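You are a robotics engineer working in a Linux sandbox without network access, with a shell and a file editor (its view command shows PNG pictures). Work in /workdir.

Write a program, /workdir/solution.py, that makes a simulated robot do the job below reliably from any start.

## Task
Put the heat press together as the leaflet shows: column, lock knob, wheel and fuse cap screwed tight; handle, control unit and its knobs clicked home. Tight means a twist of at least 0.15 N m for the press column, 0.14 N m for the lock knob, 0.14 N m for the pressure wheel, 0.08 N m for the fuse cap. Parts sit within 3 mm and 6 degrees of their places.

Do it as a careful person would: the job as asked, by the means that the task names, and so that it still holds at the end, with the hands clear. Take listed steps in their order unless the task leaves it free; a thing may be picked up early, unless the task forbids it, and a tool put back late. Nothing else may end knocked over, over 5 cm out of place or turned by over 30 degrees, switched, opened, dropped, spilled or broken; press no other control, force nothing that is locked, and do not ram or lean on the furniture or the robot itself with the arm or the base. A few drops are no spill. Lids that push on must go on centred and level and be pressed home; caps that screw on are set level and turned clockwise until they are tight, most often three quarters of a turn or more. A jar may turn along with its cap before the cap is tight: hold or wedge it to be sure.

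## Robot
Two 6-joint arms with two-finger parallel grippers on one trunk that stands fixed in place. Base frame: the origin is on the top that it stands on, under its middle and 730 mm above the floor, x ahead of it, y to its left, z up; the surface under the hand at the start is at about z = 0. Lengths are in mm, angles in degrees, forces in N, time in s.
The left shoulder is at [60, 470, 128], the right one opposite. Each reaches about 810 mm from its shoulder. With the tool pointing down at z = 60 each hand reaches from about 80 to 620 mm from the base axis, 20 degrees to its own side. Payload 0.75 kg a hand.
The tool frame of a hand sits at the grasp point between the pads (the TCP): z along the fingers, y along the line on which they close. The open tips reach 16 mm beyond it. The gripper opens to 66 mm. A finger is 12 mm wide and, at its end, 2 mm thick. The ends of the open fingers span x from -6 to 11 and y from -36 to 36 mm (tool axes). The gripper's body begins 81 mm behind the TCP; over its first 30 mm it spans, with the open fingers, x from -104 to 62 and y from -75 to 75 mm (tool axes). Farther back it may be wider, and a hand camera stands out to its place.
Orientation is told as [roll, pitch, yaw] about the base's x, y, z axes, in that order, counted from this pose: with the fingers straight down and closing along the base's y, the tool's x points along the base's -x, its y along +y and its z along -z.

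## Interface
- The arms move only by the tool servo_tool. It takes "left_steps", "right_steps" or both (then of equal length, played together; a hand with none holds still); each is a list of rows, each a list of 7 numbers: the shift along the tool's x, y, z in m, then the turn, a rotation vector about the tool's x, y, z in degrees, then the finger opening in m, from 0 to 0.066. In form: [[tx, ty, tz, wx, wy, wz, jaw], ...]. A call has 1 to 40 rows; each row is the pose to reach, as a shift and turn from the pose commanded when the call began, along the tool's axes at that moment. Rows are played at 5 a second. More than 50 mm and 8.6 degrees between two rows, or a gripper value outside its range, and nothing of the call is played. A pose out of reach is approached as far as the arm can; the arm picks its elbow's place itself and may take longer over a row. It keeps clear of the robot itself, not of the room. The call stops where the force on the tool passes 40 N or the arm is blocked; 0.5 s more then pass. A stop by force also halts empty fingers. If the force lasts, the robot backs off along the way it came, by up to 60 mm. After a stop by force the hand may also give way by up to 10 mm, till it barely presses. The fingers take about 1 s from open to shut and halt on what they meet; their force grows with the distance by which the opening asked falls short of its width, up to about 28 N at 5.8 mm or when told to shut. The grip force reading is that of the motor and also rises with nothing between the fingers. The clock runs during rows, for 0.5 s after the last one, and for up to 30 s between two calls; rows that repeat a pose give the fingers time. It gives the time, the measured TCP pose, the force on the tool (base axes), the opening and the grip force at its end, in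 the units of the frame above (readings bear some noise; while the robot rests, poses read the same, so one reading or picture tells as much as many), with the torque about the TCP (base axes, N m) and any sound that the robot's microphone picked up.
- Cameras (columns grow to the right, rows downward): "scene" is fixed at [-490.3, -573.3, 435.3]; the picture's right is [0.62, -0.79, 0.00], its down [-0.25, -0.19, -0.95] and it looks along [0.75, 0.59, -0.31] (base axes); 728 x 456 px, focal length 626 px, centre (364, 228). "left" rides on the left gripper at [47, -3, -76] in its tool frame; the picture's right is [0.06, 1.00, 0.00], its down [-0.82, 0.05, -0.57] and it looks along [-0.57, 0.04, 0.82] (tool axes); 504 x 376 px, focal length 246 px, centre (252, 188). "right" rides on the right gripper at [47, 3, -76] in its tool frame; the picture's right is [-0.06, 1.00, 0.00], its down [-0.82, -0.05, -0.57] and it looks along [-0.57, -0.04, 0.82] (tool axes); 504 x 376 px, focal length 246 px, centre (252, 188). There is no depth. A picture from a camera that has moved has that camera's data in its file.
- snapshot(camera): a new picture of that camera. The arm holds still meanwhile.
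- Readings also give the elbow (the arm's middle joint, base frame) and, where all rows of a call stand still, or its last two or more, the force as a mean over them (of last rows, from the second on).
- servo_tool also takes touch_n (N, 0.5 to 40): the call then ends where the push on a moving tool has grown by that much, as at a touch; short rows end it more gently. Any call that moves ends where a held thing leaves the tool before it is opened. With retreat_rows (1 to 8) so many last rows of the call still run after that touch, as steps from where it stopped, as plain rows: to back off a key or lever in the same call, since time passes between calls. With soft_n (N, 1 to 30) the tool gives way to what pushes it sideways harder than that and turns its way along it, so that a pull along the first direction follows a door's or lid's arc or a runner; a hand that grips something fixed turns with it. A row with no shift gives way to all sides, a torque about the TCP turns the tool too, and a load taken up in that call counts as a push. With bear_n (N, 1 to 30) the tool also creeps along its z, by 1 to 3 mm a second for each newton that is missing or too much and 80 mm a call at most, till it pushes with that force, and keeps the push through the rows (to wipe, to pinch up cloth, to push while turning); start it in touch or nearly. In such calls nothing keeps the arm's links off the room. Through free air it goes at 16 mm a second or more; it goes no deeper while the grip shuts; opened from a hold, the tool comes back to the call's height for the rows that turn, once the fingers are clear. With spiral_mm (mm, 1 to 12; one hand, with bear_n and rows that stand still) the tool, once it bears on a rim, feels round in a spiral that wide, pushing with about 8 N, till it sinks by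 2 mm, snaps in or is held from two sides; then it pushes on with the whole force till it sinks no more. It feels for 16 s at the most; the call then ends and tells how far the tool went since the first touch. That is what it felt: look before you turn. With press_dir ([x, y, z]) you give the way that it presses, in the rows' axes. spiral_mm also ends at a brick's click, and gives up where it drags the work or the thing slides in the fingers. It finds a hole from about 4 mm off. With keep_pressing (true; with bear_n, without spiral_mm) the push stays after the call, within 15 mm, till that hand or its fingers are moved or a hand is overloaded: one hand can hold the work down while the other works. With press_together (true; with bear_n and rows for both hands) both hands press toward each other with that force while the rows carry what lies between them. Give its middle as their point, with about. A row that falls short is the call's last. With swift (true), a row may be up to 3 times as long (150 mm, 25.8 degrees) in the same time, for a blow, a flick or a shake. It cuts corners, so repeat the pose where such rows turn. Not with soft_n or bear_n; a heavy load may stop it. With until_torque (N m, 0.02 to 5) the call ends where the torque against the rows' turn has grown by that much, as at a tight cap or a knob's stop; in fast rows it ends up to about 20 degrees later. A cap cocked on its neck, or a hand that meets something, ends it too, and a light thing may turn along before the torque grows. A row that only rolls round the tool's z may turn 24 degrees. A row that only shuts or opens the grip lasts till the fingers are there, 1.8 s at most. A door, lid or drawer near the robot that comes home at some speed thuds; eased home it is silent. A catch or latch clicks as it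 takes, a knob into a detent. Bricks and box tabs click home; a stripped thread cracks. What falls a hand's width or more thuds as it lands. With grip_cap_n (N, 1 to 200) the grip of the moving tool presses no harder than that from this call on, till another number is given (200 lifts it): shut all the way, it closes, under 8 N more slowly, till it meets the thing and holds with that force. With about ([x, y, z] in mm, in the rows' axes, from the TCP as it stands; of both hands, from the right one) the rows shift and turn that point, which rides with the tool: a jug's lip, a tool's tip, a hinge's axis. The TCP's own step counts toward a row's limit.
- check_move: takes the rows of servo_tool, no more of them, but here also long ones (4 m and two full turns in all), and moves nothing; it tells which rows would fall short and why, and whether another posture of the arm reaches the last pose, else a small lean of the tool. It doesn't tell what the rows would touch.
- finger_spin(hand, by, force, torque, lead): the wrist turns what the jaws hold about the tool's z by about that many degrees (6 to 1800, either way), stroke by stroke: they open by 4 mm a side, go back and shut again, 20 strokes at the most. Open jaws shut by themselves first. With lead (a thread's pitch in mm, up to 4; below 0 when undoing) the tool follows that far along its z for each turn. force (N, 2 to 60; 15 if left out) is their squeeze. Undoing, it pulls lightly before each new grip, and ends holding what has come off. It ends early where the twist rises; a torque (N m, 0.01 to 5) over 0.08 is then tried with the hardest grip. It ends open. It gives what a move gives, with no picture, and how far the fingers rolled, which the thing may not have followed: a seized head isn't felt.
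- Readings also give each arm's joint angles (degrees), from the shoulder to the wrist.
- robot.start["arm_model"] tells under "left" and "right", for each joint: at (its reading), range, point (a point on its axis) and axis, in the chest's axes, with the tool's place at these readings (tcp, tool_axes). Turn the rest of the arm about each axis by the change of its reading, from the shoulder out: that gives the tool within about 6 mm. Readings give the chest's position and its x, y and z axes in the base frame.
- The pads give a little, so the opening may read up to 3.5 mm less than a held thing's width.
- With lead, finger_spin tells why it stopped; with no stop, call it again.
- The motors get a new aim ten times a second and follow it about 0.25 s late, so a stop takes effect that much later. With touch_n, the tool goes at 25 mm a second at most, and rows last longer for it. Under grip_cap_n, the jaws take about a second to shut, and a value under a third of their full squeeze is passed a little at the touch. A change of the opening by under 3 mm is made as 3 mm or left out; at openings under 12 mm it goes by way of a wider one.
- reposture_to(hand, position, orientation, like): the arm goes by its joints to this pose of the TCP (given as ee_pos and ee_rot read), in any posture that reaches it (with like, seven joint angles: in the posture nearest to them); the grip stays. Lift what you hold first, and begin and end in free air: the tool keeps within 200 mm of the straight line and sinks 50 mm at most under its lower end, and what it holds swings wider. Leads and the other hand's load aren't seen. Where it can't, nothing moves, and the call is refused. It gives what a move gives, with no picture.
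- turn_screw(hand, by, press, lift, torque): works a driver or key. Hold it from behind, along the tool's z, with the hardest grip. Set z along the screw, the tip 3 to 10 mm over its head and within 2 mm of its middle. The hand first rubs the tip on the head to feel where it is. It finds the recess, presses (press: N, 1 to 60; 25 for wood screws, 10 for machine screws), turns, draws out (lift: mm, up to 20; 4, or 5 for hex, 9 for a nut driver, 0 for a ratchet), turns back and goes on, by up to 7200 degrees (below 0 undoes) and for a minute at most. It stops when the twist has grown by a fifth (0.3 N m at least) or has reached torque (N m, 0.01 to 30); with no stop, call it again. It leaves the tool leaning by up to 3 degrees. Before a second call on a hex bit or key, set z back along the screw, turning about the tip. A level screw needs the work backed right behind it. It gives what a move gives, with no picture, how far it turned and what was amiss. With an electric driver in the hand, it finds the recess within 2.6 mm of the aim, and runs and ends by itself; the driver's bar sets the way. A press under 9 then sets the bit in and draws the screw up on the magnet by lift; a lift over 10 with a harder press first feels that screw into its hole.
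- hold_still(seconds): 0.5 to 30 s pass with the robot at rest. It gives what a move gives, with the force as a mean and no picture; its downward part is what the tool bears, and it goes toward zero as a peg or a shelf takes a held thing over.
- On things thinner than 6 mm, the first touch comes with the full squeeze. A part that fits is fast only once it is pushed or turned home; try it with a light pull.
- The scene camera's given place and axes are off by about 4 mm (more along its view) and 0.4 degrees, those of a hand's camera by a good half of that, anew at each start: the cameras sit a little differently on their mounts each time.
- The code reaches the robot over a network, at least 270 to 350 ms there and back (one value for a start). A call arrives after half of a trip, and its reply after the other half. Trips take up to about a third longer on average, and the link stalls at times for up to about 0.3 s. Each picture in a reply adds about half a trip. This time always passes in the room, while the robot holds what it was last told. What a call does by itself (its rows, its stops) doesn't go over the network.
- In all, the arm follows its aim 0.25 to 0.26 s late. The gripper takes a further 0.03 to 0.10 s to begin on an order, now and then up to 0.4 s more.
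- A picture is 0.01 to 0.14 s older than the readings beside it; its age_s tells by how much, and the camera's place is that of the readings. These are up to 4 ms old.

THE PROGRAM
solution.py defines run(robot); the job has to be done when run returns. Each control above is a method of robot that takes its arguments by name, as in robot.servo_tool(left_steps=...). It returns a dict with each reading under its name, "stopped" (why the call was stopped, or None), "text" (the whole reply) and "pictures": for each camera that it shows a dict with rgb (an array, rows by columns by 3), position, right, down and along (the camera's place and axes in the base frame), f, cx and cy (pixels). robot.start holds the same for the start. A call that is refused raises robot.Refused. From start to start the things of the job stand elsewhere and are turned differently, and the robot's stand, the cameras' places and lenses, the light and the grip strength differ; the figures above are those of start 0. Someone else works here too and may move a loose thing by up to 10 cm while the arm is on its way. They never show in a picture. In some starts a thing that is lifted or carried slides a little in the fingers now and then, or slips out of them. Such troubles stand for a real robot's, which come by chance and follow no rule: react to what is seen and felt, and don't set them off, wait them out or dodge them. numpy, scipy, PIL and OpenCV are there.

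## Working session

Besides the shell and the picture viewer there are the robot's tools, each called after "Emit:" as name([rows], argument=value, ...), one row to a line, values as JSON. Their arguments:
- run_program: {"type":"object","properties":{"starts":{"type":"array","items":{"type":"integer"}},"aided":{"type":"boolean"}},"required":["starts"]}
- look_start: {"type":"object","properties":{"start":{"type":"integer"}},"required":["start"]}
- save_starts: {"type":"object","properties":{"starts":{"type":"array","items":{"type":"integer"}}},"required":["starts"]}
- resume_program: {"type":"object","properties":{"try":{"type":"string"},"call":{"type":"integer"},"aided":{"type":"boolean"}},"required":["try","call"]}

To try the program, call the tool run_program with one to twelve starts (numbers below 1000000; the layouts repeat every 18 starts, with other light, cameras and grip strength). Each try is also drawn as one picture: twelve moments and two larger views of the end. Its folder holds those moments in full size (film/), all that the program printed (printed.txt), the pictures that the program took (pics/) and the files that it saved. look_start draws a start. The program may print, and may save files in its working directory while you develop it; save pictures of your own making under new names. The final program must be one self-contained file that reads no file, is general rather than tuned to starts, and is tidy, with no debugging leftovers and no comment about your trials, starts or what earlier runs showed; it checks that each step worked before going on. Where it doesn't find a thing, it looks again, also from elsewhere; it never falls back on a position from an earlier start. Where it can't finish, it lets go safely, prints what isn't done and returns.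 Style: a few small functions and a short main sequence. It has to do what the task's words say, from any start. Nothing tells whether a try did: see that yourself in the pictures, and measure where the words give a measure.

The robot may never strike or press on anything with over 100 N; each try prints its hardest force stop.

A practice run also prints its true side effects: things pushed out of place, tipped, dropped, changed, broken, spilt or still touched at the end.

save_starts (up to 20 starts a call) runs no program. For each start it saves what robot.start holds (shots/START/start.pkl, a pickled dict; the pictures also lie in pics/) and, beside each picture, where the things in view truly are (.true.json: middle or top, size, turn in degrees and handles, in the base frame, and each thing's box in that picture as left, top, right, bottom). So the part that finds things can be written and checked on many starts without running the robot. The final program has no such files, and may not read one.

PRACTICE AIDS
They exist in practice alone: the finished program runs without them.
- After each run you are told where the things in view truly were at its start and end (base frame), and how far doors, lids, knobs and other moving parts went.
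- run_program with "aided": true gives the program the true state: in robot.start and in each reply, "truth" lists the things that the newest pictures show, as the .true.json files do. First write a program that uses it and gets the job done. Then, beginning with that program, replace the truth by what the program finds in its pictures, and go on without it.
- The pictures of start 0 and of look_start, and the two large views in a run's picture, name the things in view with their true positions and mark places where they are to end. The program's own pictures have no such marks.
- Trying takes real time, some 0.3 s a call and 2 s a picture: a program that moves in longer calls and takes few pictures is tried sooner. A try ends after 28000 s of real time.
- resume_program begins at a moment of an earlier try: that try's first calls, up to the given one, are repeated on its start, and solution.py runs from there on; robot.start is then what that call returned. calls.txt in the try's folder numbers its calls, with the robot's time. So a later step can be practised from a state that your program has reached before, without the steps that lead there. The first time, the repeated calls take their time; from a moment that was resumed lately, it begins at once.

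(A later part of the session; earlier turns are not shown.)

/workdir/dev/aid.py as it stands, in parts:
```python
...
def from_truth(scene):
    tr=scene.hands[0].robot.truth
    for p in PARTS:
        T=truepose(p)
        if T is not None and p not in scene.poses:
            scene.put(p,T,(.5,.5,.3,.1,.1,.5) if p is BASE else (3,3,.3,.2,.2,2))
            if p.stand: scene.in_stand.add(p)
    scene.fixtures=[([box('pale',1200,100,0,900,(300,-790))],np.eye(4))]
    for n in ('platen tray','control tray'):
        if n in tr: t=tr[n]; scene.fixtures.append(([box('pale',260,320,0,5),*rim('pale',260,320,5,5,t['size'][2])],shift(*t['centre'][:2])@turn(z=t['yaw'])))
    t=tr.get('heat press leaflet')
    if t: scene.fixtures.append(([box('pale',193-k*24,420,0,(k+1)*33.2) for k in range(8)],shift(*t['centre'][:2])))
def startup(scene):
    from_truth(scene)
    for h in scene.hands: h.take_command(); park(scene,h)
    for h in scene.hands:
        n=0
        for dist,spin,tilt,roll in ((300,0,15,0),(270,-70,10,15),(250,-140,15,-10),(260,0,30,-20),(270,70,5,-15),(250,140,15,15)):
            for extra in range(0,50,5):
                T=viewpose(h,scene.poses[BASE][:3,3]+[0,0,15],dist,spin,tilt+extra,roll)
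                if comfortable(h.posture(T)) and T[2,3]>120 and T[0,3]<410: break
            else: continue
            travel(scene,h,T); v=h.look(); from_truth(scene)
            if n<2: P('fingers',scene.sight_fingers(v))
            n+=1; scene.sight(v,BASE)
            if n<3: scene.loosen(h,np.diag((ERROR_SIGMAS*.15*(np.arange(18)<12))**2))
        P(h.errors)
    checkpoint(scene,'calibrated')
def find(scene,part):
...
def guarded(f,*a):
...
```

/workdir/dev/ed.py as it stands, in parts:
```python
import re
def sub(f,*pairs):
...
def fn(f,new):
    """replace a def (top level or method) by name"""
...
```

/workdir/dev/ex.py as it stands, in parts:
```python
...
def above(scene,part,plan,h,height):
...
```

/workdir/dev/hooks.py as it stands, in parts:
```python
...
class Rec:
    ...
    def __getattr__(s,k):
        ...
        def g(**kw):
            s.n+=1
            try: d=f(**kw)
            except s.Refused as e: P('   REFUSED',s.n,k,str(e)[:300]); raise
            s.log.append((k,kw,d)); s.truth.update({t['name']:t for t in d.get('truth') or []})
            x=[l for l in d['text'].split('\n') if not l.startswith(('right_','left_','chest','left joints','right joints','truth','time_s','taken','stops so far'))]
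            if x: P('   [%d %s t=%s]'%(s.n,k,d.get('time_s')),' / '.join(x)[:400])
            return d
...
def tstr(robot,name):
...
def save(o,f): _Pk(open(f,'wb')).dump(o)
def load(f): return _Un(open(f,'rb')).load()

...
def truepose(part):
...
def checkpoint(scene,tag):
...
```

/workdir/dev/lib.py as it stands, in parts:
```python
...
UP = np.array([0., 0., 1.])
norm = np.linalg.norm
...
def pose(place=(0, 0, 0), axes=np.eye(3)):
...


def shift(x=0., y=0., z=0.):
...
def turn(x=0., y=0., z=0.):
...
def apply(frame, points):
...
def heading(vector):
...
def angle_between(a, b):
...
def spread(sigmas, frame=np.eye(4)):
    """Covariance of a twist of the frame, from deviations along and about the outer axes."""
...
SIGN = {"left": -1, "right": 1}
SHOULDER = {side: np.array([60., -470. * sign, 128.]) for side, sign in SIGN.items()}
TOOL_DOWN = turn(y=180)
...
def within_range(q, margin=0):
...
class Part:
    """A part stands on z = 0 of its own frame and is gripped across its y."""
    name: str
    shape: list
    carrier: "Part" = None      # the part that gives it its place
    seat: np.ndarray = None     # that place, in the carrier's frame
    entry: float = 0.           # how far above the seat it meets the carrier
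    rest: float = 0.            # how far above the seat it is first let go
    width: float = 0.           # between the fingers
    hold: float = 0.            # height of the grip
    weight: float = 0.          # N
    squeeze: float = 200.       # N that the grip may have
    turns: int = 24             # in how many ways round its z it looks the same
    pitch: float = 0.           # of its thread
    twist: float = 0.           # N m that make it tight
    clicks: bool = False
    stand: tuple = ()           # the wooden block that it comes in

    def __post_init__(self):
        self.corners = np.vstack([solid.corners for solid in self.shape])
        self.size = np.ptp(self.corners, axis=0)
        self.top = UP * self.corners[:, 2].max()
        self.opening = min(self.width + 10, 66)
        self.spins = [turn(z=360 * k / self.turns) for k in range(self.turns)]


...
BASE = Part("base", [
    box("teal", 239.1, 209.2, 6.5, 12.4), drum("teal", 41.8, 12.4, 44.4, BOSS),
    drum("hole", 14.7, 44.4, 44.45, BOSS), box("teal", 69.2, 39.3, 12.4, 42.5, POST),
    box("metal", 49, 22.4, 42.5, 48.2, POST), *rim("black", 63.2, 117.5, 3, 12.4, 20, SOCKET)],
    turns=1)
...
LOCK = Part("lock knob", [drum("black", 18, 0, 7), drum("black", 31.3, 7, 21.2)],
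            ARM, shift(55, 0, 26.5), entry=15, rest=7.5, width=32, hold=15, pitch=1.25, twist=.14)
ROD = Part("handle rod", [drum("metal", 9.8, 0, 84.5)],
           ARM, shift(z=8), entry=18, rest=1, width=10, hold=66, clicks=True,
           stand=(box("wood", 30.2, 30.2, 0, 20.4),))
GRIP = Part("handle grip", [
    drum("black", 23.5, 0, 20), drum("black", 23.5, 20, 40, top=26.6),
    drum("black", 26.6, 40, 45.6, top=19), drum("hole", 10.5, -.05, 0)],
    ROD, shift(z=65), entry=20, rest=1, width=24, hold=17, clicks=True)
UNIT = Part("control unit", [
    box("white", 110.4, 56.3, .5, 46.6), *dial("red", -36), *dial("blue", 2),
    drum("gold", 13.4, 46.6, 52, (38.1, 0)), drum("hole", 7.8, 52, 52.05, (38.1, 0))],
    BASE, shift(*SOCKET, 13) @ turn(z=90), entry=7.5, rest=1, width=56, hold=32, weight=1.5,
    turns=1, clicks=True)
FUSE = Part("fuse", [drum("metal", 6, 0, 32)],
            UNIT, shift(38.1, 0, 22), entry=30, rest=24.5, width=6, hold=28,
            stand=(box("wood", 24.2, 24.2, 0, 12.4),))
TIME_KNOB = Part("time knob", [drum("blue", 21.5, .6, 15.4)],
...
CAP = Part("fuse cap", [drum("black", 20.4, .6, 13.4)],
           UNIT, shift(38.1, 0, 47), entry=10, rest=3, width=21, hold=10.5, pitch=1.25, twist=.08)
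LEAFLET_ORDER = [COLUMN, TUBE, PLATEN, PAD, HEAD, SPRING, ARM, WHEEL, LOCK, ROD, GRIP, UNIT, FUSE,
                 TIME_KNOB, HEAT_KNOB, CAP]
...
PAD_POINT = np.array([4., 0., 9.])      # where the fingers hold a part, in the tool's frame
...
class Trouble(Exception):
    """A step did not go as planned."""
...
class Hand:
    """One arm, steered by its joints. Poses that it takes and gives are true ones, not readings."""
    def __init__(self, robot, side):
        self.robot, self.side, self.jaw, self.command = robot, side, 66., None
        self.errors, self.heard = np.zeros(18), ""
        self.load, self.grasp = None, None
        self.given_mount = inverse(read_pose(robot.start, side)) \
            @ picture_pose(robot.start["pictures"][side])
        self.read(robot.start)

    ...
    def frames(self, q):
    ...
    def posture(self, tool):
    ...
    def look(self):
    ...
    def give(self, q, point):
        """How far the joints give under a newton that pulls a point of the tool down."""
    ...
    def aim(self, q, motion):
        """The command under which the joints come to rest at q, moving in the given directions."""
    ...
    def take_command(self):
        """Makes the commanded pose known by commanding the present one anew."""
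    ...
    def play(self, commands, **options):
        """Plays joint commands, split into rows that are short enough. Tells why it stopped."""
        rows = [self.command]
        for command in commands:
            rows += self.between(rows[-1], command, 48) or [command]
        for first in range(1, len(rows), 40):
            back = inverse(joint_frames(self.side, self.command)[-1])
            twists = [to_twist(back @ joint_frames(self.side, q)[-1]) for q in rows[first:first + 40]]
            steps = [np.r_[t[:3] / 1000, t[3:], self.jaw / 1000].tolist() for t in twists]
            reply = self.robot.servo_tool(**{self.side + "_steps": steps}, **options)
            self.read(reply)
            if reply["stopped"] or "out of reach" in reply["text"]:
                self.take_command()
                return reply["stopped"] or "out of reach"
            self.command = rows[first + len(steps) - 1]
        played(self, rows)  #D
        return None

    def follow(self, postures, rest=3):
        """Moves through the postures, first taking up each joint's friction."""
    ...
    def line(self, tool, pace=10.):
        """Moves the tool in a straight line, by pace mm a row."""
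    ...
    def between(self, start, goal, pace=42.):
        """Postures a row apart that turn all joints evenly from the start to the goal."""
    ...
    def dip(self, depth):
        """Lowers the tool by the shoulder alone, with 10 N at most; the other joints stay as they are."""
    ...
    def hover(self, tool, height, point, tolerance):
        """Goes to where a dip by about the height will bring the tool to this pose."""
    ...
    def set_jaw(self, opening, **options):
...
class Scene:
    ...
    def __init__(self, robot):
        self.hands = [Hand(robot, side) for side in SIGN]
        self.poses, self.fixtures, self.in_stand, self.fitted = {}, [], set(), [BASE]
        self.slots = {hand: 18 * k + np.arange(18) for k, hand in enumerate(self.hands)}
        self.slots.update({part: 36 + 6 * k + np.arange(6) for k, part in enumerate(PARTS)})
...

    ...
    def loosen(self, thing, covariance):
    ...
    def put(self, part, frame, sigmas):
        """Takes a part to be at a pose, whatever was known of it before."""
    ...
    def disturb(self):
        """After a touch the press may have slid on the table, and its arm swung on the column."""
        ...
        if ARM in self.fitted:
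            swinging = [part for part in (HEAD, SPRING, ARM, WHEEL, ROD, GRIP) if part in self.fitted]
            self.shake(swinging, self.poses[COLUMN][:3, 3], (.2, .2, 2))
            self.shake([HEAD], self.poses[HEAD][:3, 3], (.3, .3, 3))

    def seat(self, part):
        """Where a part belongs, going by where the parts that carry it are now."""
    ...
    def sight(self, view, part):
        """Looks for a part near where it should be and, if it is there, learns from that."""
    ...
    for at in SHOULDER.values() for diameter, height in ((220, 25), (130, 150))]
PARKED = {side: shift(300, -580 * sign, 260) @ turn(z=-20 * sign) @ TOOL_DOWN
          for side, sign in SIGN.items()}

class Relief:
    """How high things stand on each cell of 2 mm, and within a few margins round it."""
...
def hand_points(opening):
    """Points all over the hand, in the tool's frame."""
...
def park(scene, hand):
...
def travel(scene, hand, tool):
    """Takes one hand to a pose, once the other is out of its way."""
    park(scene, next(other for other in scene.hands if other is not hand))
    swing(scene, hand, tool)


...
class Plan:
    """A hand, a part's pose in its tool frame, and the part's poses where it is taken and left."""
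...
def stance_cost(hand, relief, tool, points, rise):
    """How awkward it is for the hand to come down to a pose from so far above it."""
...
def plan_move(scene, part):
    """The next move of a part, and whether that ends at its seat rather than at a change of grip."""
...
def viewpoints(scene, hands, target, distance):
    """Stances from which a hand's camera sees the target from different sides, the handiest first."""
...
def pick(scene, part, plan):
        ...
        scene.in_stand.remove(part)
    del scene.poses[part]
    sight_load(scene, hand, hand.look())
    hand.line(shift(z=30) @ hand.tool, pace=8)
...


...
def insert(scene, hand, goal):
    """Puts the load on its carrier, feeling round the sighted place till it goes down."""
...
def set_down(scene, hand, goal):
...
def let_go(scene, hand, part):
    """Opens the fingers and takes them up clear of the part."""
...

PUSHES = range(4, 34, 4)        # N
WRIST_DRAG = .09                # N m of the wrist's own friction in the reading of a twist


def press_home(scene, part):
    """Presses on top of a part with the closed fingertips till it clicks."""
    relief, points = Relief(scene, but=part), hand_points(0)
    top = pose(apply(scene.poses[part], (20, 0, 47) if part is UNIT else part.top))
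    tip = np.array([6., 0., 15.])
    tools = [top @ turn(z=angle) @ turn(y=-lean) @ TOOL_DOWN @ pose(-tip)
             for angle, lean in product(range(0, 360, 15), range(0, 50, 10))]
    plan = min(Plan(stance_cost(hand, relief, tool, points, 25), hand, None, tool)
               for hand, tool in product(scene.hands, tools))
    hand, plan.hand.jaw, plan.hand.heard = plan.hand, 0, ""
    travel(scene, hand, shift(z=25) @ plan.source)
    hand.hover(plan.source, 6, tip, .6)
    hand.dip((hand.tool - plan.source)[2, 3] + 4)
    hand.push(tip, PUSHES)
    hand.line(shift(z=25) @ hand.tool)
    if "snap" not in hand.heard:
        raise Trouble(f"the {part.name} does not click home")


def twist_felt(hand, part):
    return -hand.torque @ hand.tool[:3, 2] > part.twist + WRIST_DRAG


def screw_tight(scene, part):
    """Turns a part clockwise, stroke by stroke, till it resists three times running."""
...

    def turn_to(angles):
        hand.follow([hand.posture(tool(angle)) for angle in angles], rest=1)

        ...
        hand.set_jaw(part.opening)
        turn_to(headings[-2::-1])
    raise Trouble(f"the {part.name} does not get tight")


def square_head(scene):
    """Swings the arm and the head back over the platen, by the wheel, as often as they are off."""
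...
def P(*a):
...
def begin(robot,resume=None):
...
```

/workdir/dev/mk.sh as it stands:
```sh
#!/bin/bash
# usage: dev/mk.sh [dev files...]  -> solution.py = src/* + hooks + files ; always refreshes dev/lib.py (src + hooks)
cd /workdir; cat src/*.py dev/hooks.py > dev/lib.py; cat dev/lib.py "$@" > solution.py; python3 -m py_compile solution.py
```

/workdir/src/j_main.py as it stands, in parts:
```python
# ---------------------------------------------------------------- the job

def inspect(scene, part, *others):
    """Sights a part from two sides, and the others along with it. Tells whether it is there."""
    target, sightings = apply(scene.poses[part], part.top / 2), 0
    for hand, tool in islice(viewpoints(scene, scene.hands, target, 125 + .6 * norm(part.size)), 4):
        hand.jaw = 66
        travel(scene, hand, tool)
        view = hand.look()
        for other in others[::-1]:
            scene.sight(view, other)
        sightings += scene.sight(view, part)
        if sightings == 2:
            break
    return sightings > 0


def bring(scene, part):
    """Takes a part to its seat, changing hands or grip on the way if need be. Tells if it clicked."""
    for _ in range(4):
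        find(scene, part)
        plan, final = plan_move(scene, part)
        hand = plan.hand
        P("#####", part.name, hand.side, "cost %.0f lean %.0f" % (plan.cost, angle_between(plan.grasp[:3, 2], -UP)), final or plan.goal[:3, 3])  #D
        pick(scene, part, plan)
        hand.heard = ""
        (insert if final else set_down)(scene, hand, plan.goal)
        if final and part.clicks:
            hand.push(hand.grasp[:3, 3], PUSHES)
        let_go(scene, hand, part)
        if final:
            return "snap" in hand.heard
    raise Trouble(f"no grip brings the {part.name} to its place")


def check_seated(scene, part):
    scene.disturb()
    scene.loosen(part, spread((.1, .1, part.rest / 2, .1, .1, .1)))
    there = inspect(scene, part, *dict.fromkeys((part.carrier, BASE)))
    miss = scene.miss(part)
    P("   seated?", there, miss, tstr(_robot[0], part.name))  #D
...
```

```bash
cd /workdir; cat runs/028_start*/out.txt | cut -c1-200
```

```text
left synced mid [-0.   -1.47 -0.04  0.06 -0.13  0.05] half [0.16 1.14 0.23 0.07 0.29 0.14]
left synced mid [-0.1  -1.41 -0.21  0.13 -0.02  0.01] half [0.23 1.07 0.38 0.12 0.29 0.38]
left synced mid [-0.03 -1.04 -0.9   0.18  0.3   0.04] half [0.19 0.96 0.64 0.08 0.04 0.39]
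left swing0 mid [-0.03 -1.13 -0.62  0.06  0.11 -0.08] half [0.17 1.07 0.21 0.06 0.27 0.16]
left swing0 mid [-0.13 -1.28 -0.39  0.02 -0.02 -0.09] half [0.22 0.97 0.26 0.02 0.18 0.4 ]
left swing1 mid [-0.05 -1.48  0.2   0.17 -0.21  0.07] half [0.12 1.09 0.15 0.18 0.06 0.38]
left swing1 mid [-0.05 -1.35 -0.23  0.07 -0.17 -0.1 ] half [0.23 1.12 0.36 0.07 0.18 0.42]
left swing2 mid [-0.1  -1.27 -0.34  0.28 -0.18 -0.01] half [0.19 1.13 0.2  0.07 0.27 0.38]
left swing2 mid [-0.04 -1.03 -0.75  0.22  0.04 -0.01] half [0.04 1.18 0.23 0.12 0.34 0.19]
left swing3 mid [-0.05 -1.61  0.18  0.1  -0.26 -0.19] half [0.07 1.1  0.33 0.1  0.28 0.06]
left swing3 mid [-0.04 -1.41 -0.25  0.07 -0.18 -0.09] half [0.15 1.15 0.25 0.17 0.26 0.36]
left swing4 mid [-0.15 -1.49  0.04  0.16 -0.29 -0.08] half [0.15 0.97 0.63 0.16 0.05 0.15]
left swing4 mid [-0.15 -1.5   0.09  0.07 -0.24  0.01] half [0.07 1.19 0.12 0.07 0.34 0.26]
left swing5 mid [-0.14 -1.4  -0.04  0.2   0.01 -0.21] half [ 0.1   0.95  0.42  0.2  -0.01  0.07]
left swing5 mid [-0.09 -1.31 -0.28  0.18 -0.05 -0.02] half [0.2  1.   0.47 0.07 0.18 0.39]
left synced mid [-0.01 -1.29 -0.43  0.02 -0.12  0.04] half [ 0.07  1.43 -0.2   0.22  0.53  0.29]
left synced mid [-0.07 -1.1  -0.48  0.12  0.29 -0.11] half [0.11 0.88 0.61 0.12 0.01 0.31]
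left synced mid [-0.07 -1.38 -0.23  0.12 -0.13 -0.16] half [0.19 1.13 0.09 0.11 0.34 0.34]
left synced mid [ 0.04 -1.37 -0.34  0.01 -0.12  0.13] half [0.2  1.09 0.22 0.12 0.24 0.15]
left synced mid [-0.01 -1.3  -0.3   0.11 -0.09 -0.05] half [0.04 1.07 0.44 0.21 0.1  0.16]
left synced mid [ 0.   -1.53 -0.39  0.02 -0.07 -0.05] half [0.16 1.03 0.21 0.12 0.16 0.35]
left small  mid [ 0.05 -1.49 -0.25  0.11 -0.2  -0.04] half [0.06 1.02 0.27 0.11 0.16 0.21]
left small  mid [-0.03 -1.39 -0.01  0.08 -0.35 -0.07] half [0.21 1.2  0.2  0.17 0.55 0.42]
left small  mid [ 0.13 -1.22 -0.23  0.08 -0.2   0.08] half [0.25 1.16 0.14 0.18 0.35 0.46]
left synced mid [-0.04 -1.29 -0.51  0.05  0.17  0.01] half [ 0.1   1.1   0.26  0.06  0.08 -0.01]
left synced mid [-0.03 -1.41 -0.35  0.11  0.22 -0.17] half [0.2  1.11 0.37 0.11 0.17 0.2 ]
left synced mid [-0.1  -1.52 -0.26  0.02 -0.11 -0.01] half [0.16 1.18 0.29 0.02 0.13 0.29]
left swing0 mid [ 0.03 -1.64  0.24 -0.08 -0.44 -0.04] half [0.15 1.08 0.44 0.02 0.13 0.32]
left swing0 mid [ 0.03 -1.21 -0.44  0.02  0.12  0.22] half [0.23 1.31 0.01 0.03 0.42 0.17]
left swing1 mid [ 0.04 -1.18 -0.46  0.11  0.21  0.14] half [0.09 1.06 0.37 0.02 0.01 0.02]
left swing1 mid [-0.2  -1.72  0.46  0.12 -0.43 -0.19] half [ 0.18  1.34 -0.04  0.01  0.3   0.3 ]
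left swing2 mid [-0.03 -1.49  0.1   0.12 -0.15 -0.12] half [ 0.14  1.31 -0.1   0.11  0.44  0.28]
left swing2 mid [-0.04 -1.29 -0.2   0.12 -0.05 -0.08] half [0.15 1.25 0.17 0.12 0.33 0.25]
left swing3 mid [-0.16 -1.73  0.17  0.11 -0.38 -0.25] half [0.17 1.14 0.18 0.   0.13 0.3 ]
left swing3 mid [-0.05 -1.27 -0.45  0.    0.18 -0.16] half [0.16 1.23 0.01 0.11 0.21 0.11]
left swing4 mid [-0.09 -1.5   0.11  0.17 -0.31 -0.07] half [0.11 1.13 0.21 0.16 0.26 0.26]
left swing4 mid [-0.12 -1.34 -0.42  0.12  0.06 -0.06] half [0.14 1.13 0.27 0.12 0.19 0.34]
left swing5 mid [-0.09 -1.39 -0.05  0.12 -0.1  -0.18] half [0.18 1.13 0.45 0.21 0.07 0.34]
left swing5 mid [-0.04 -1.48 -0.08  0.02  0.01 -0.05] half [0.22 1.22 0.34 0.12 0.09 0.37]
left synced mid [ 0.1  -1.43 -0.19 -0.12 -0.07  0.12] half [ 0.17  1.31 -0.23  0.18  0.52  0.37]
left synced mid [ 0.02 -1.83  0.34 -0.08 -0.25 -0.05] half [0.1  1.18 0.21 0.12 0.26 0.3 ]
left synced mid [-0.06 -1.58  0.05  0.11 -0.3  -0.05] half [0.09 1.19 0.03 0.11 0.22 0.24]
left synced mid [-0.11 -1.19 -0.64  0.02  0.18 -0.12] half [0.17 1.28 0.26 0.12 0.1  0.32]
left synced mid [-0.09 -1.2  -0.54 -0.04  0.19 -0.11] half [ 0.06  1.    0.71  0.27 -0.05  0.23]
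left synced mid [-0.04 -1.31 -0.32  0.02  0.09  0.  ] half [ 0.16  1.39 -0.16  0.02  0.33  0.34]
left small  mid [-0.01 -1.22 -0.38 -0.05  0.01 -0.13] half [ 0.09  1.42 -0.05  0.16  0.43  0.05]
left small  mid [ 0.12 -1.22 -0.32  0.08  0.05  0.22] half [0.23 1.11 0.39 0.09 0.09 0.47]
left small  mid [-0.03 -1.15 -0.55  0.12  0.11 -0.07] half [0.14 1.37 0.03 0.12 0.3  0.34]
```

```bash
cd /workdir && cat > dev/e10.py <<'E'
def bands(h,c0,tag):
    out=[]; amp=np.array([.7,2.4,1.3,1,1,1])
    for s in (1,-1,1,-1):
        h.play(list(np.linspace(h.command,c0+s*amp,8)[1:])+[c0+s*amp]*3); out.append(h.command-h.q)
    mid=np.mean(out,0); P(h.side,tag,'mid',mid,'half',(out[0]-out[1])/2)
def run(robot):
    robot,scene=begin(robot)
    for h in scene.hands:
        h.take_command(); B=np.array([0,-15,100,0,95,0.]); h.follow(h.between(h.q,B))
    h,r=scene.hands
    A=np.array([45,20,60,0,100,0.]); h.follow(h.between(h.q,A)); h.take_command()
    bands(h,A,'synced')
    bands(r,B,'other'); bands(h,A,'after other moved')
    r.take_command(); bands(h,A,'after other synced')
    h.take_command(); bands(h,A,'synced')
    r.play([B+[0,-10,0,0,0,0],B+[0,5,0,0,0,0]],touch_n=.5); bands(h,A,'after other stopped')
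E
dev/mk.sh dev/aid.py dev/ex.py dev/e10.py
```

```text
(no output)
```

Emit:
run_program(starts=[2], aided=true)

```text
start 2: the program ran to its end; ended at 89 s after 34 calls; force stops 0; side effects: none; picture: runs/029_start2/film.png
truly, at the start (base frame, mm): heat press base middle [315.0, 45.0, 25.0], turned 18.0 degrees; lower platen middle [232.0, 392.0, 15.0], turned -90.0 degrees; silicone pad middle [315.0, 392.0, 11.0], turned -90.0 degrees; heater head middle [400.0, 392.0, 54.0], turned -90.0 degrees; coil spring middle [327.0, 255.0, 18.0], turned 46.0 degrees; spacer tube middle [147.0, 320.0, 40.0], turned -4.0 degrees; press arm middle [475.0, 367.0, 18.0], turned 0.0 degrees; press column middle [465.0, 248.0, 73.0], turned -90.0 degrees; lock knob middle [212.0, -136.0, 17.0], turned -63.0 degrees; pressure wheel middle [129.0, -199.0, 12.0], turned -149.0 degrees; handle rod middle [460.0, -335.0, 48.0], turned -90.0 degrees; handle grip middle [276.0, -322.0, 18.0], turned -78.0 degrees; control unit middle [425.0, -175.0, 34.0], turned -90.0 degrees; heat knob middle [315.0, -170.0, 13.0], turned -90.0 degrees; time knob middle [431.0, -278.0, 13.0], turned -159.0 degrees; control tray middle [350.0, -250.0, 13.0], turned -90.0 degrees
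truly, at the end (base frame, mm): heat press base middle [315.0, 45.0, 25.0], turned 18.0 degrees; lower platen middle [232.0, 392.0, 15.0], turned -90.0 degrees; silicone pad middle [315.0, 392.0, 11.0], turned -90.0 degrees; heater head middle [400.0, 392.0, 54.0], turned -90.0 degrees; coil spring middle [327.0, 255.0, 18.0], turned 46.0 degrees; spacer tube middle [147.0, 320.0, 40.0], turned -4.0 degrees; press arm middle [475.0, 367.0, 18.0], turned 0.0 degrees; fuse middle [385.0, -335.0, 21.0], turned -90.0 degrees; press column middle [465.0, 248.0, 73.0], turned -90.0 degrees; lock knob middle [212.0, -136.0, 17.0], turned -63.0 degrees; pressure wheel middle [129.0, -199.0, 12.0], turned -149.0 degrees; handle rod middle [460.0, -335.0, 48.0], turned -90.0 degrees; handle grip middle [276.0, -322.0, 18.0], turned -78.0 degrees; control unit middle [425.0, -175.0, 34.0], turned -90.0 degrees; heat knob middle [315.0, -170.0, 13.0], turned -90.0 degrees; time knob middle [431.0, -278.0, 13.0], turned -159.0 degrees
```

```bash
cd /workdir; cat runs/029_start*/out.txt | cut -c1-200
```

```text
left synced mid [ 0.03 -1.52 -0.12 -0.06 -0.28  0.01] half [0.14 1.06 0.43 0.17 0.21 0.09]
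right other mid [-0.21 -0.71 -0.38  0.13 -0.1  -0.33] half [0.16 0.63 0.47 0.01 0.15 0.23]
left after other moved mid [-0.05 -1.18 -0.49  0.01  0.01 -0.13] half [0.09 1.19 0.09 0.16 0.48 0.24]
left after other synced mid [-0.02 -1.28 -0.53  0.12  0.1  -0.06] half [ 0.15  1.23 -0.01  0.07  0.33  0.34]
left synced mid [-0.06 -1.32 -0.34  0.09 -0.08 -0.05] half [0.2  1.01 0.4  0.06 0.14 0.4 ]
   [29 servo_tool t=76.6] stopped in row 1 (right hand): the force on the tool changed by as much as was asked; the commanded pose now lies on the row's line, as far along as the tool got
left after other stopped mid [-0.18 -2.55 -0.88 -0.03 -0.31 -0.24] half [0.12 0.94 0.47 0.12 0.1  0.16]
```

```bash
cd /workdir
python3 - <<'E'
import sys; sys.path.insert(0,'dev')
from ed import *
sub('e','''        self.load, self.grasp = None, None
''','''        self.load, self.grasp, self.other = None, None, None
''',
'''        rows = [self.command]
''','''        if self.command is None:
            self.take_command()
        rows = [self.command]
''',
'''                self.take_command()
                return reply''','''                self.other.command = None       # a stop resets the commands of both arms
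                self.take_command()
                return reply''')
fn('e','''
    def follow(self, postures, rest=3, bear=0.):
        """Moves through the postures, taking up each joint's friction and bearing down by some N."""
        path = np.array([self.q, *postures])
        motions = np.diff(path, axis=0) * (np.ptp(path, axis=0) > .03)
        commands = [self.aim(q, motion) + bear * self.give(q, PAD_POINT)
                    for q, motion in zip(path, [motions[0], *motions])]
        return self.play(commands + commands[-1:] * rest)
''')
fn('e','''
    def push(self, point):
        """Presses a point of the tool down, harder and harder, till it snaps or has sunk 5 mm."""
        start, give, sunk, self.heard = self.q, self.give(self.q, point), 0, self.heard
        for force in range(4, 34, 4):
            if "snap" in self.heard or sunk > 5:
                break
            goal = self.aim(start, give.round(3)) + force * give
            stopped = self.play([*np.linspace(self.command, goal, 4)[1:], goal, goal])
            sunk = (self.frames(start)[-1] - self.tool)[2, 3]
            P("   push", force, self.force, (self.tool - self.frames(start)[-1])[:3, 3], self.q - start, force * give)  #D
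            if stopped:
                break
        self.play(np.linspace(self.command, self.aim(self.q, 0), 5)[1:])
        return sunk
'''.replace("start, give, sunk, self.heard = self.q, self.give(self.q, point), 0, self.heard","start, give, sunk = self.q, self.give(self.q, point), 0"))
sub('f','''        self.hands = [Hand(robot, side) for side in SIGN]
''','''        self.hands = left, right = [Hand(robot, side) for side in SIGN]
        left.other, right.other = right, left
''',"(.2, .2, 2))","(.2, .2, 3))")
sub('g','''PARKED = {side: shift(300, -580 * sign, 260) @ turn(z=-20 * sign) @ TOOL_DOWN
          for side, sign in SIGN.items()}''','''PARKED = {side: shift(300, at[1], 260) @ TOOL_DOWN for side, at in SHOULDER.items()}''',
"park(scene, next(other for other in scene.hands if other is not hand))","park(scene, hand.other)")
sub('c',"    clicks: bool = False\n","    pressed: bool = False\n","clicks=True","pressed=True",
"width=6, hold=28,\n            stand","width=6, hold=28, pressed=True,\n            stand",
"entry=10, rest=3, width=21","entry=8, rest=2, width=21")
sub('h','''PUSHES = range(4, 34, 4)        # N
''','')
fn('h','''
def press_home(scene, part):
    """Presses on top of a part with the closed fingertips till it clicks or goes no deeper."""
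    relief, points = Relief(scene, but=part), hand_points(0)
    top = pose(apply(scene.poses[part], (20, 0, 47) if part is UNIT else part.top))
    tip = np.array([6., 0., 15.])
    tools = [top @ turn(z=angle) @ turn(y=-lean) @ TOOL_DOWN @ pose(-tip)
             for angle, lean in product(range(0, 360, 15), range(0, 50, 10))]
    plan = min(Plan(stance_cost(hand, relief, tool, points, 25), hand, None, tool)
               for hand, tool in product(scene.hands, tools))
    hand, tool = plan.hand, plan.source
    hand.jaw, hand.heard = 0, ""
    travel(scene, hand, shift(z=25) @ tool)
    for _ in range(6):
        hand.hover(tool, 6, tip, .6)
        hand.dip((hand.tool - tool)[2, 3] + 4)
        sunk = hand.push(tip)
        if "snap" in hand.heard or sunk < 5:
            break
        tool = shift(z=(hand.tool - tool)[2, 3]) @ tool
    scene.poses[part][2, 3] = scene.seat(part)[2, 3]
    hand.line(shift(z=25) @ hand.tool)
    return "snap" in hand.heard
''')
sub('h','''    def turn_to(angles):
        hand.follow([hand.posture(tool(angle)) for angle in angles], rest=1)''','''    def turn_to(angles, bear):
        hand.follow([hand.posture(tool(angle)) for angle in angles], rest=1, bear=bear)''',
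"            turn_to(angles)\n","            turn_to(angles, 3)\n","turn_to(headings[-2::-1])","turn_to(headings[-2::-1], 0)")
open('src/j_main.py','w').write('''# ---------------------------------------------------------------- the job

def bring(scene, part):
    """Takes a part to its seat, changing hands or grip on the way if need be. Tells if it clicked."""
    for _ in range(4):
        find(scene, part)
        plan, final = plan_move(scene, part)
        hand = plan.hand
        P("#####", part.name, hand.side, "cost %.0f lean %.0f" % (plan.cost, angle_between(plan.grasp[:3, 2], -UP)), final or plan.goal[:3, 3])  #D
        pick(scene, part, plan)
        hand.heard = ""
        (insert if final else set_down)(scene, hand, plan.goal)
        if final and part.pressed:
            hand.push(hand.grasp[:3, 3])
        let_go(scene, hand, part)
        if final:
            return "snap" in hand.heard.split("pop")[-1]
    raise Trouble(f"no grip brings the {part.name} to its place")


def check_seated(scene, part, height):
    """Looks whether a part is in its place, or no more than so high above it."""
    scene.disturb()
    scene.loosen(part, spread((.1, .1, 1.5, .1, .1, .1)))
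    there = inspect(scene, part, *dict.fromkeys((part.carrier, BASE)))
    miss = scene.miss(part)
    P("   seated?", there, miss, tstr(_robot[0], part.name), tmiss(part))  #D
    if not there or norm(miss[:2]) > 3.5 or miss[2] > height + 2.5 or norm(miss[3:]) > 6:
        scene.fitted.remove(part)
        raise Trouble(f"the {part.name} does not sit in its place")
    middle, along = apply(scene.poses[part], part.top / 2), scene.poses[part][:3, 0]
    scene.put(part, pose(middle - part.top / 2) @ turn(z=heading(along)), (.6, .6, .5, .2, .2, .5))


def install(scene, part):
    clicked = False
    if part not in scene.fitted:
        clicked = bring(scene, part)
        scene.fitted.append(part)
        check_seated(scene, part, part.rest)
    if part.pressed and not clicked:
        if not press_home(scene, part) and part is not FUSE:
            raise Trouble(f"the {part.name} does not click home")
        check_seated(scene, part, 0)
    if part.twist:
        screw_tight(scene, part)
        check_seated(scene, part, 0)
    if part in (LOCK, GRIP):
        square_head(scene)


def back_off(scene):
    """Puts down what is held, and takes the hands up and away."""
    for hand in scene.hands:
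        if hand.load and abs(hand.width - hand.load.width) > 4:
            hand.load = None
        if not hand.load:
            hand.set_jaw(hand.width + 10)
        if within_range(hand.posture(shift(z=40) @ hand.tool)):
            hand.line(shift(z=40) @ hand.tool)
        if part := hand.load:
            set_down(scene, hand, hand.source)
            let_go(scene, hand, part)
        park(scene, hand)


def persist(scene, step, *arguments):
    """Tries a step up to four times."""
    for tries_left in (3, 2, 1, 0):
        try:
            return step(scene, *arguments)
        except Trouble as trouble:
            P("!!!!! TROUBLE", _robot[0].n, trouble)  #D
            back_off(scene)
            if not tries_left:
                raise


''')
open('src/i_find.py','w').write('''# ---------------------------------------------------------------- finding the parts

def survey(scene, swivel=0):
    """Pictures of the whole work area from high above."""
    views = []
    for hand in scene.hands:
        hand.jaw = 66
        for waist, (shoulder, elbow, wrist) in product((15, 45, 75), ((-11, 95, 116), (22, 62, 112))):
            travel(scene, hand, hand.frames(np.array([waist, shoulder, elbow, 0, wrist, swivel]))[-1])
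            views.append(hand.look())
    return views


def inspect(scene, part, *others):
    """Sights a part from two sides, and the others along with it. Tells whether it is there."""
    target, sightings = apply(scene.poses[part], part.top / 2), 0
    for hand, tool in islice(viewpoints(scene, scene.hands, target, 125 + .6 * norm(part.size)), 4):
        hand.jaw = 66
        travel(scene, hand, tool)
        view = hand.look()
        for other in others[::-1]:
            scene.sight(view, other)
        sightings += scene.sight(view, part)
        if sightings == 2:
            break
    return sightings > 0


''')
sub('h',"    del scene.poses[part]\n","    hand.source = hand.tool @ hand.grasp\n    del scene.poses[part]\n")
sub('e',"self.load, self.grasp, self.other = None, None, None","self.other = self.load = self.grasp = self.source = None")
sub('dev/aid.py',"(300,-790)","(300,-675)","    for h in scene.hands: h.take_command(); park(scene,h)\n","""    for h in scene.hands: park(scene,h)
    views=survey(scene); from_truth(scene); cal=[]
""","v=h.look(); from_truth(scene)\n","v=h.look(); from_truth(scene); cal.append(v)\n",
"    checkpoint(scene,'calibrated')","    save((views,cal,_robot[0].truth),'survey.pkl'); checkpoint(scene,'calibrated')")
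open('dev/hooks.py','a').write('''def tmiss(part):
    a,b=truepose(part),truepose(part.carrier)
    return '' if a is None or b is None else 'TRUE miss %s'%(a-b@part.seat)[:3,3].round(1)
''')
sub('dev/hooks.py',"s.log.append((k,kw,d)); ","")
E
cat > dev/e11.py <<'E'
RESUME=None
def run(robot):
    robot,scene=begin(robot,RESUME); t0=_time.time()
    if not RESUME: startup(scene)
    for part in LEAFLET_ORDER:
        if part in scene.fitted: continue
        if not guarded(persist,scene,install,part): break
        checkpoint(scene,part.name+' real %d cpu %d'%(_time.time()-t0,_time.process_time()))
    else: P('ALL DONE')
    guarded(back_off,scene)
E
dev/mk.sh dev/aid.py dev/e11.py; python3 - <<'E'
import pickle
for k in range(18):
    s=pickle.load(open('/workdir/shots/%d/start.pkl'%k,'rb')); print(k,s['left_ee_pos'],s['right_ee_pos'],end='; ')
E
```

```text
0 [279.0, 218.9, 322.8] [348.5, -62.6, 218.9]; 1 [382.6, 413.3, 299.4] [396.2, -469.7, 205.2]; 2 [329.8, 129.4, 219.5] [265.8, -116.3, 219.2]; 3 [270.0, 230.2, 329.0] [289.5, -9.0, 216.7]; 4 [414.9, 282.4, 220.7] [289.1, -21.2, 218.1]; 5 [320.1, 151.0, 219.8] [395.9, -470.0, 216.6]; 6 [273.0, 226.7, 319.9] [288.9, -24.9, 244.1]; 7 [374.6, 186.6, 220.3] [325.7, -138.8, 249.4]; 8 [354.8, 221.7, 218.6] [347.6, -70.5, 248.8]; 9 [323.4, 145.3, 218.3] [369.3, -196.2, 218.5]; 10 [334.8, 115.7, 219.3] [334.1, -117.9, 219.3]; 11 [321.2, 149.5, 248.1] [324.7, -140.5, 219.2]; 12 [348.9, 62.6, 217.8] [315.3, -162.1, 282.2]; 13 [375.1, 272.4, 220.4] [342.4, -90.4, 218.4]; 14 [275.1, 93.4, 280.3] [326.3, -138.1, 258.3]; 15 [289.4, 16.4, 217.3] [296.0, -296.3, 313.4]; 16 [345.2, 80.8, 218.2] [313.2, -166.0, 287.6]; 17 [326.9, 137.5, 240.2] [339.4, -100.2, 219.2]; 
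```

Emit:
run_program(starts=[0,4,8], aided=true)

```text
start 0: the program ran to its end; ended at 740 s after 341 calls; force stops 4, the hardest at 47 N; side effects: none; picture: runs/030_start0/film.png
truly, at the start (base frame, mm): heat press base middle [263.0, 98.0, 25.0], turned 10.0 degrees; lower platen middle [231.0, 440.0, 15.0], turned -90.0 degrees; silicone pad middle [314.0, 439.0, 11.0], turned -90.0 degrees; heater head middle [399.0, 438.0, 54.0], turned -90.0 degrees; coil spring middle [69.0, 317.0, 13.0], turned 160.0 degrees; spacer tube middle [139.0, 312.0, 40.0], turned -3.0 degrees; press arm middle [474.0, 413.0, 18.0], turned 0.0 degrees; fuse middle [385.0, -285.0, 21.0], turned -90.0 degrees; press column middle [463.0, 294.0, 73.0], turned -90.0 degrees; lock knob middle [146.0, -72.0, 12.0], turned 87.0 degrees; pressure wheel middle [50.0, -141.0, 12.0], turned -143.0 degrees; handle rod middle [460.0, -285.0, 48.0], turned -90.0 degrees; handle grip middle [115.0, -136.0, 13.0], turned 176.0 degrees; control unit middle [425.0, -125.0, 34.0], turned -90.0 degrees; heat knob middle [305.0, -85.0, 13.0], turned 140.0 degrees; time knob middle [383.0, -355.0, 8.0], turned -79.0 degrees
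truly, at the end (base frame, mm): heat press base middle [263.0, 98.0, 25.0], turned 10.0 degrees; lower platen middle [225.0, 440.0, 15.0], turned -90.0 degrees; silicone pad middle [314.0, 439.0, 11.0], turned -90.0 degrees; heater head middle [399.0, 438.0, 54.0], turned -90.0 degrees; coil spring middle [69.0, 317.0, 13.0], turned 160.0 degrees; spacer tube middle [213.0, 155.0, 85.0], turned -6.0 degrees; press arm middle [474.0, 413.0, 18.0], turned 0.0 degrees; fuse middle [385.0, -285.0, 21.0], turned -90.0 degrees; press column middle [213.0, 155.0, 99.0], turned -141.0 degrees; lock knob middle [146.0, -72.0, 12.0], turned 87.0 degrees; pressure wheel middle [50.0, -141.0, 12.0], turned -143.0 degrees; handle rod middle [460.0, -285.0, 48.0], turned -90.0 degrees; handle grip middle [115.0, -136.0, 13.0], turned 176.0 degrees; control unit middle [425.0, -125.0, 34.0], turned -90.0 degrees; heat knob middle [305.0, -85.0, 13.0], turned 140.0 degrees; time knob middle [383.0, -355.0, 8.0], turned -79.0 degrees

start 4: the program ran to its end; ended at 3100 s after 1353 calls; force stops 1, the hardest at 40 N; side effects: none; picture: runs/030_start4/film.png
truly, at the start (base frame, mm): heat press base middle [366.0, 92.0, 25.0], turned -172.0 degrees; lower platen middle [235.0, 441.0, 15.0], turned -90.0 degrees; silicone pad middle [315.0, 341.0, 11.0], turned 94.0 degrees; heater head middle [366.0, 480.0, 54.0], turned 3.0 degrees; coil spring middle [122.0, 289.0, 13.0], turned -40.0 degrees; spacer tube middle [145.0, 310.0, 17.0], turned -118.0 degrees; press arm middle [478.0, 417.0, 18.0], turned 0.0 degrees; fuse middle [385.0, -285.0, 21.0], turned -90.0 degrees; press column middle [474.0, 297.0, 73.0], turned -90.0 degrees; lock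 knob middle [135.0, -127.0, 12.0], turned -63.0 degrees; pressure wheel middle [104.0, -323.0, 12.0], turned 87.0 degrees; handle rod middle [460.0, -285.0, 48.0], turned -90.0 degrees; handle grip middle [136.0, -46.0, 13.0], turned -157.0 degrees; control unit middle [425.0, -125.0, 34.0], turned -90.0 degrees; heat knob middle [292.0, -114.0, 13.0], turned -11.0 degrees; fuse cap middle [436.0, -181.0, 12.0], turned -73.0 degrees
truly, at the end (base frame, mm): heat press base middle [366.0, 92.0, 25.0], turned -172.0 degrees; lower platen middle [235.0, 441.0, 15.0], turned -90.0 degrees; silicone pad middle [315.0, 341.0, 11.0], turned 94.0 degrees; heater head middle [366.0, 480.0, 54.0], turned 3.0 degrees; coil spring middle [122.0, 289.0, 13.0], turned -40.0 degrees; spacer tube middle [145.0, 310.0, 17.0], turned -118.0 degrees; press arm middle [478.0, 417.0, 18.0], turned 0.0 degrees; fuse middle [385.0, -285.0, 21.0], turned -90.0 degrees; press column middle [415.0, 33.0, 99.0], turned -129.0 degrees; lock knob middle [135.0, -127.0, 12.0], turned -63.0 degrees; pressure wheel middle [104.0, -323.0, 12.0], turned 87.0 degrees; handle rod middle [460.0, -285.0, 48.0], turned -90.0 degrees; handle grip middle [136.0, -46.0, 13.0], turned -157.0 degrees; control unit middle [425.0, -125.0, 34.0], turned -90.0 degrees; heat knob middle [292.0, -114.0, 13.0], turned -11.0 degrees; time knob middle [302.0, -365.0, 8.0], turned 99.0 degrees

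start 8: the program ran to its end; ended at 641 s after 274 calls; force stops 0; side effects: none; picture: runs/030_start8/film.png
truly, at the start (base frame, mm): heat press base middle [348.0, 76.0, 25.0], turned -96.0 degrees; lower platen middle [232.0, 442.0, 15.0], turned -90.0 degrees; silicone pad middle [315.0, 442.0, 11.0], turned -90.0 degrees; heater head middle [400.0, 442.0, 54.0], turned -90.0 degrees; coil spring middle [127.0, 290.0, 13.0], turned -40.0 degrees; spacer tube middle [239.0, 290.0, 45.0], turned 20.0 degrees; press arm middle [475.0, 417.0, 18.0], turned 0.0 degrees; fuse middle [385.0, -285.0, 21.0], turned -90.0 degrees; press column middle [465.0, 298.0, 73.0], turned -90.0 degrees; lock knob middle [210.0, -150.0, 17.0], turned -93.0 degrees; pressure wheel middle [144.0, -221.0, 12.0], turned 151.0 degrees; handle rod middle [460.0, -285.0, 48.0], turned -90.0 degrees; handle grip middle [216.0, -100.0, 18.0], turned 102.0 degrees; control unit middle [425.0, -125.0, 34.0], turned -90.0 degrees; heat knob middle [281.0, -86.0, 13.0], turned -137.0 degrees; time knob middle [342.0, -257.0, 13.0], turned 121.0 degrees
truly, at the end (base frame, mm): heat press base middle [348.0, 76.0, 25.0], turned -96.0 degrees; lower platen middle [232.0, 442.0, 15.0], turned -90.0 degrees; silicone pad middle [315.0, 442.0, 11.0], turned -90.0 degrees; heater head middle [400.0, 442.0, 54.0], turned -90.0 degrees; coil spring middle [127.0, 290.0, 13.0], turned -40.0 degrees; spacer tube middle [417.0, 109.0, 85.0], turned 24.0 degrees; press arm middle [475.0, 417.0, 18.0], turned 0.0 degrees; fuse middle [385.0, -285.0, 21.0], turned -90.0 degrees; press column middle [417.0, 110.0, 99.0], turned -81.0 degrees; lock knob middle [210.0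, -150.0, 17.0], turned -93.0 degrees; pressure wheel middle [144.0, -221.0, 12.0], turned 151.0 degrees; handle rod middle [460.0, -285.0, 48.0], turned -90.0 degrees; handle grip middle [216.0, -100.0, 18.0], turned 102.0 degrees; control unit middle [425.0, -125.0, 34.0], turned -90.0 degrees; heat knob middle [281.0, -86.0, 13.0], turned -137.0 degrees; time knob middle [342.0, -257.0, 13.0], turned 121.0 degrees
```

```bash
cd /workdir; for d in runs/030_start*; do echo $d; grep -E "^(##|==|!!|ALL|Trace|[A-Za-z<].*(Error|Trouble))|stopped|seated|SLID|heard" $d/out.txt | cut -c1-210; done
```

```text
runs/030_start0
== CHECKPOINT calibrated call 55
##### press column left cost 1 lean 0 True
   seated? True [-0.31 -0.47  7.19  0.02  0.37  0.  ] press column [213.0, 155.0, 107.0] yaw -142.0 tilt 0 z [41.0, 174.0] TRUE miss [ 0.7 -0.1  8.1]
   seated? True [ 0.24 -0.62 -0.24  0.03  0.01 -0.  ] press column [213.0, 155.0, 99.0] yaw -141.0 tilt 0 z [33.0, 166.0] TRUE miss [ 0.7 -0.1  0.1]
== CHECKPOINT press column real 258 cpu 7 call 169
##### spacer tube left cost 15 lean 0 True
   SLID 0.6447368421052632 0.7987012987012987
   seated? True [ 0.26 -0.24 -0.22 -0.1   0.15  0.  ] spacer tube [213.0, 155.0, 85.0] yaw -6.0 tilt 0 z [45.0, 124.0] TRUE miss [ 0.   0.  -0.1]
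== CHECKPOINT spacer tube real 401 cpu 10 call 260
##### lower platen left cost 8 lean 0 True
   [270 servo_tool t=601.0] stopped in row 11 (left hand): the force on the tool passed its limit at 46 N (the readings are from after the stop); the commanded pose is now the measured one
!!!!! TROUBLE 273 the fingers do not get down round the lower platen
##### lower platen left cost 8 lean 0 True
   [289 servo_tool t=637.9] stopped in row 11 (left hand): the force on the tool passed its limit at 47 N (the readings are from after the stop); the commanded pose is now the measured one
!!!!! TROUBLE 292 the fingers do not get down round the lower platen
##### lower platen left cost 8 lean 0 True
   [309 servo_tool t=677.1] stopped in row 10 (left hand): the force on the tool passed its limit at 43 N (the readings are from after the stop); the commanded pose is now the measured one
!!!!! TROUBLE 312 the fingers do not get down round the lower platen
##### lower platen left cost 8 lean 0 True
   [327 servo_tool t=711.8] stopped in row 11 (left hand): the force on the tool passed its limit at 41 N (the readings are from after the stop); the commanded pose is now the measured one
!!!!! TROUBLE 330 the fingers do not get down round the lower platen
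Traceback (most recent call last):
<run_path>.Trouble: the fingers do not get down round the lower platen
runs/030_start4
== CHECKPOINT calibrated call 55
##### press column left cost 32 lean 20 True
   SLID 0.553030303030303 0.7089552238805971
   seated? True [ 0.62 -0.06  9.21 -0.13  0.   -0.  ] press column [415.0, 33.0, 107.0] yaw -131.0 tilt 0 z [41.0, 174.0] TRUE miss [ 0.3 -0.2  8.1]
!!!!! TROUBLE 373 the press column does not get tight
!!!!! TROUBLE 759 the press column does not get tight
   [866 servo_tool t=1972.1] stopped in row 4 (left hand): the force on the tool passed its limit at 40 N (the readings are from after the stop); the commanded pose is now the measured one
!!!!! TROUBLE 1040 the press column does not get tight
!!!!! TROUBLE 1343 the press column does not get tight
Traceback (most recent call last):
<run_path>.Trouble: the press column does not get tight
runs/030_start8
== CHECKPOINT calibrated call 55
##### press column left cost 13 lean 0 True
   seated? True [-0.14  1.38  8.81  0.79 -0.05  0.  ] press column [417.0, 110.0, 107.0] yaw -81.0 tilt 0 z [41.0, 174.0] TRUE miss [0.2 1.  8.1]
   seated? True [-0.07  0.07 -0.32  0.    0.01 -0.  ] press column [417.0, 110.0, 99.0] yaw -81.0 tilt 0 z [33.0, 166.0] TRUE miss [0.2 1.  0.1]
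== CHECKPOINT press column real 273 cpu 6 call 174
##### spacer tube left cost 36 lean 10 True
   seated? True [ 0.55  0.22  0.77  0.1   0.52 -0.  ] spacer tube [417.0, 109.0, 85.0] yaw 24.0 tilt 0 z [45.0, 124.0] TRUE miss [ 0.  -1.  -0.1]
== CHECKPOINT spacer tube real 373 cpu 8 call 232
!!!!! TROUBLE 236 neither hand can take the lower platen to its place
!!!!! TROUBLE 245 neither hand can take the lower platen to its place
!!!!! TROUBLE 255 neither hand can take the lower platen to its place
!!!!! TROUBLE 264 neither hand can take the lower platen to its place
Traceback (most recent call last):
<run_path>.Trouble: neither hand can take the lower platen to its place
```

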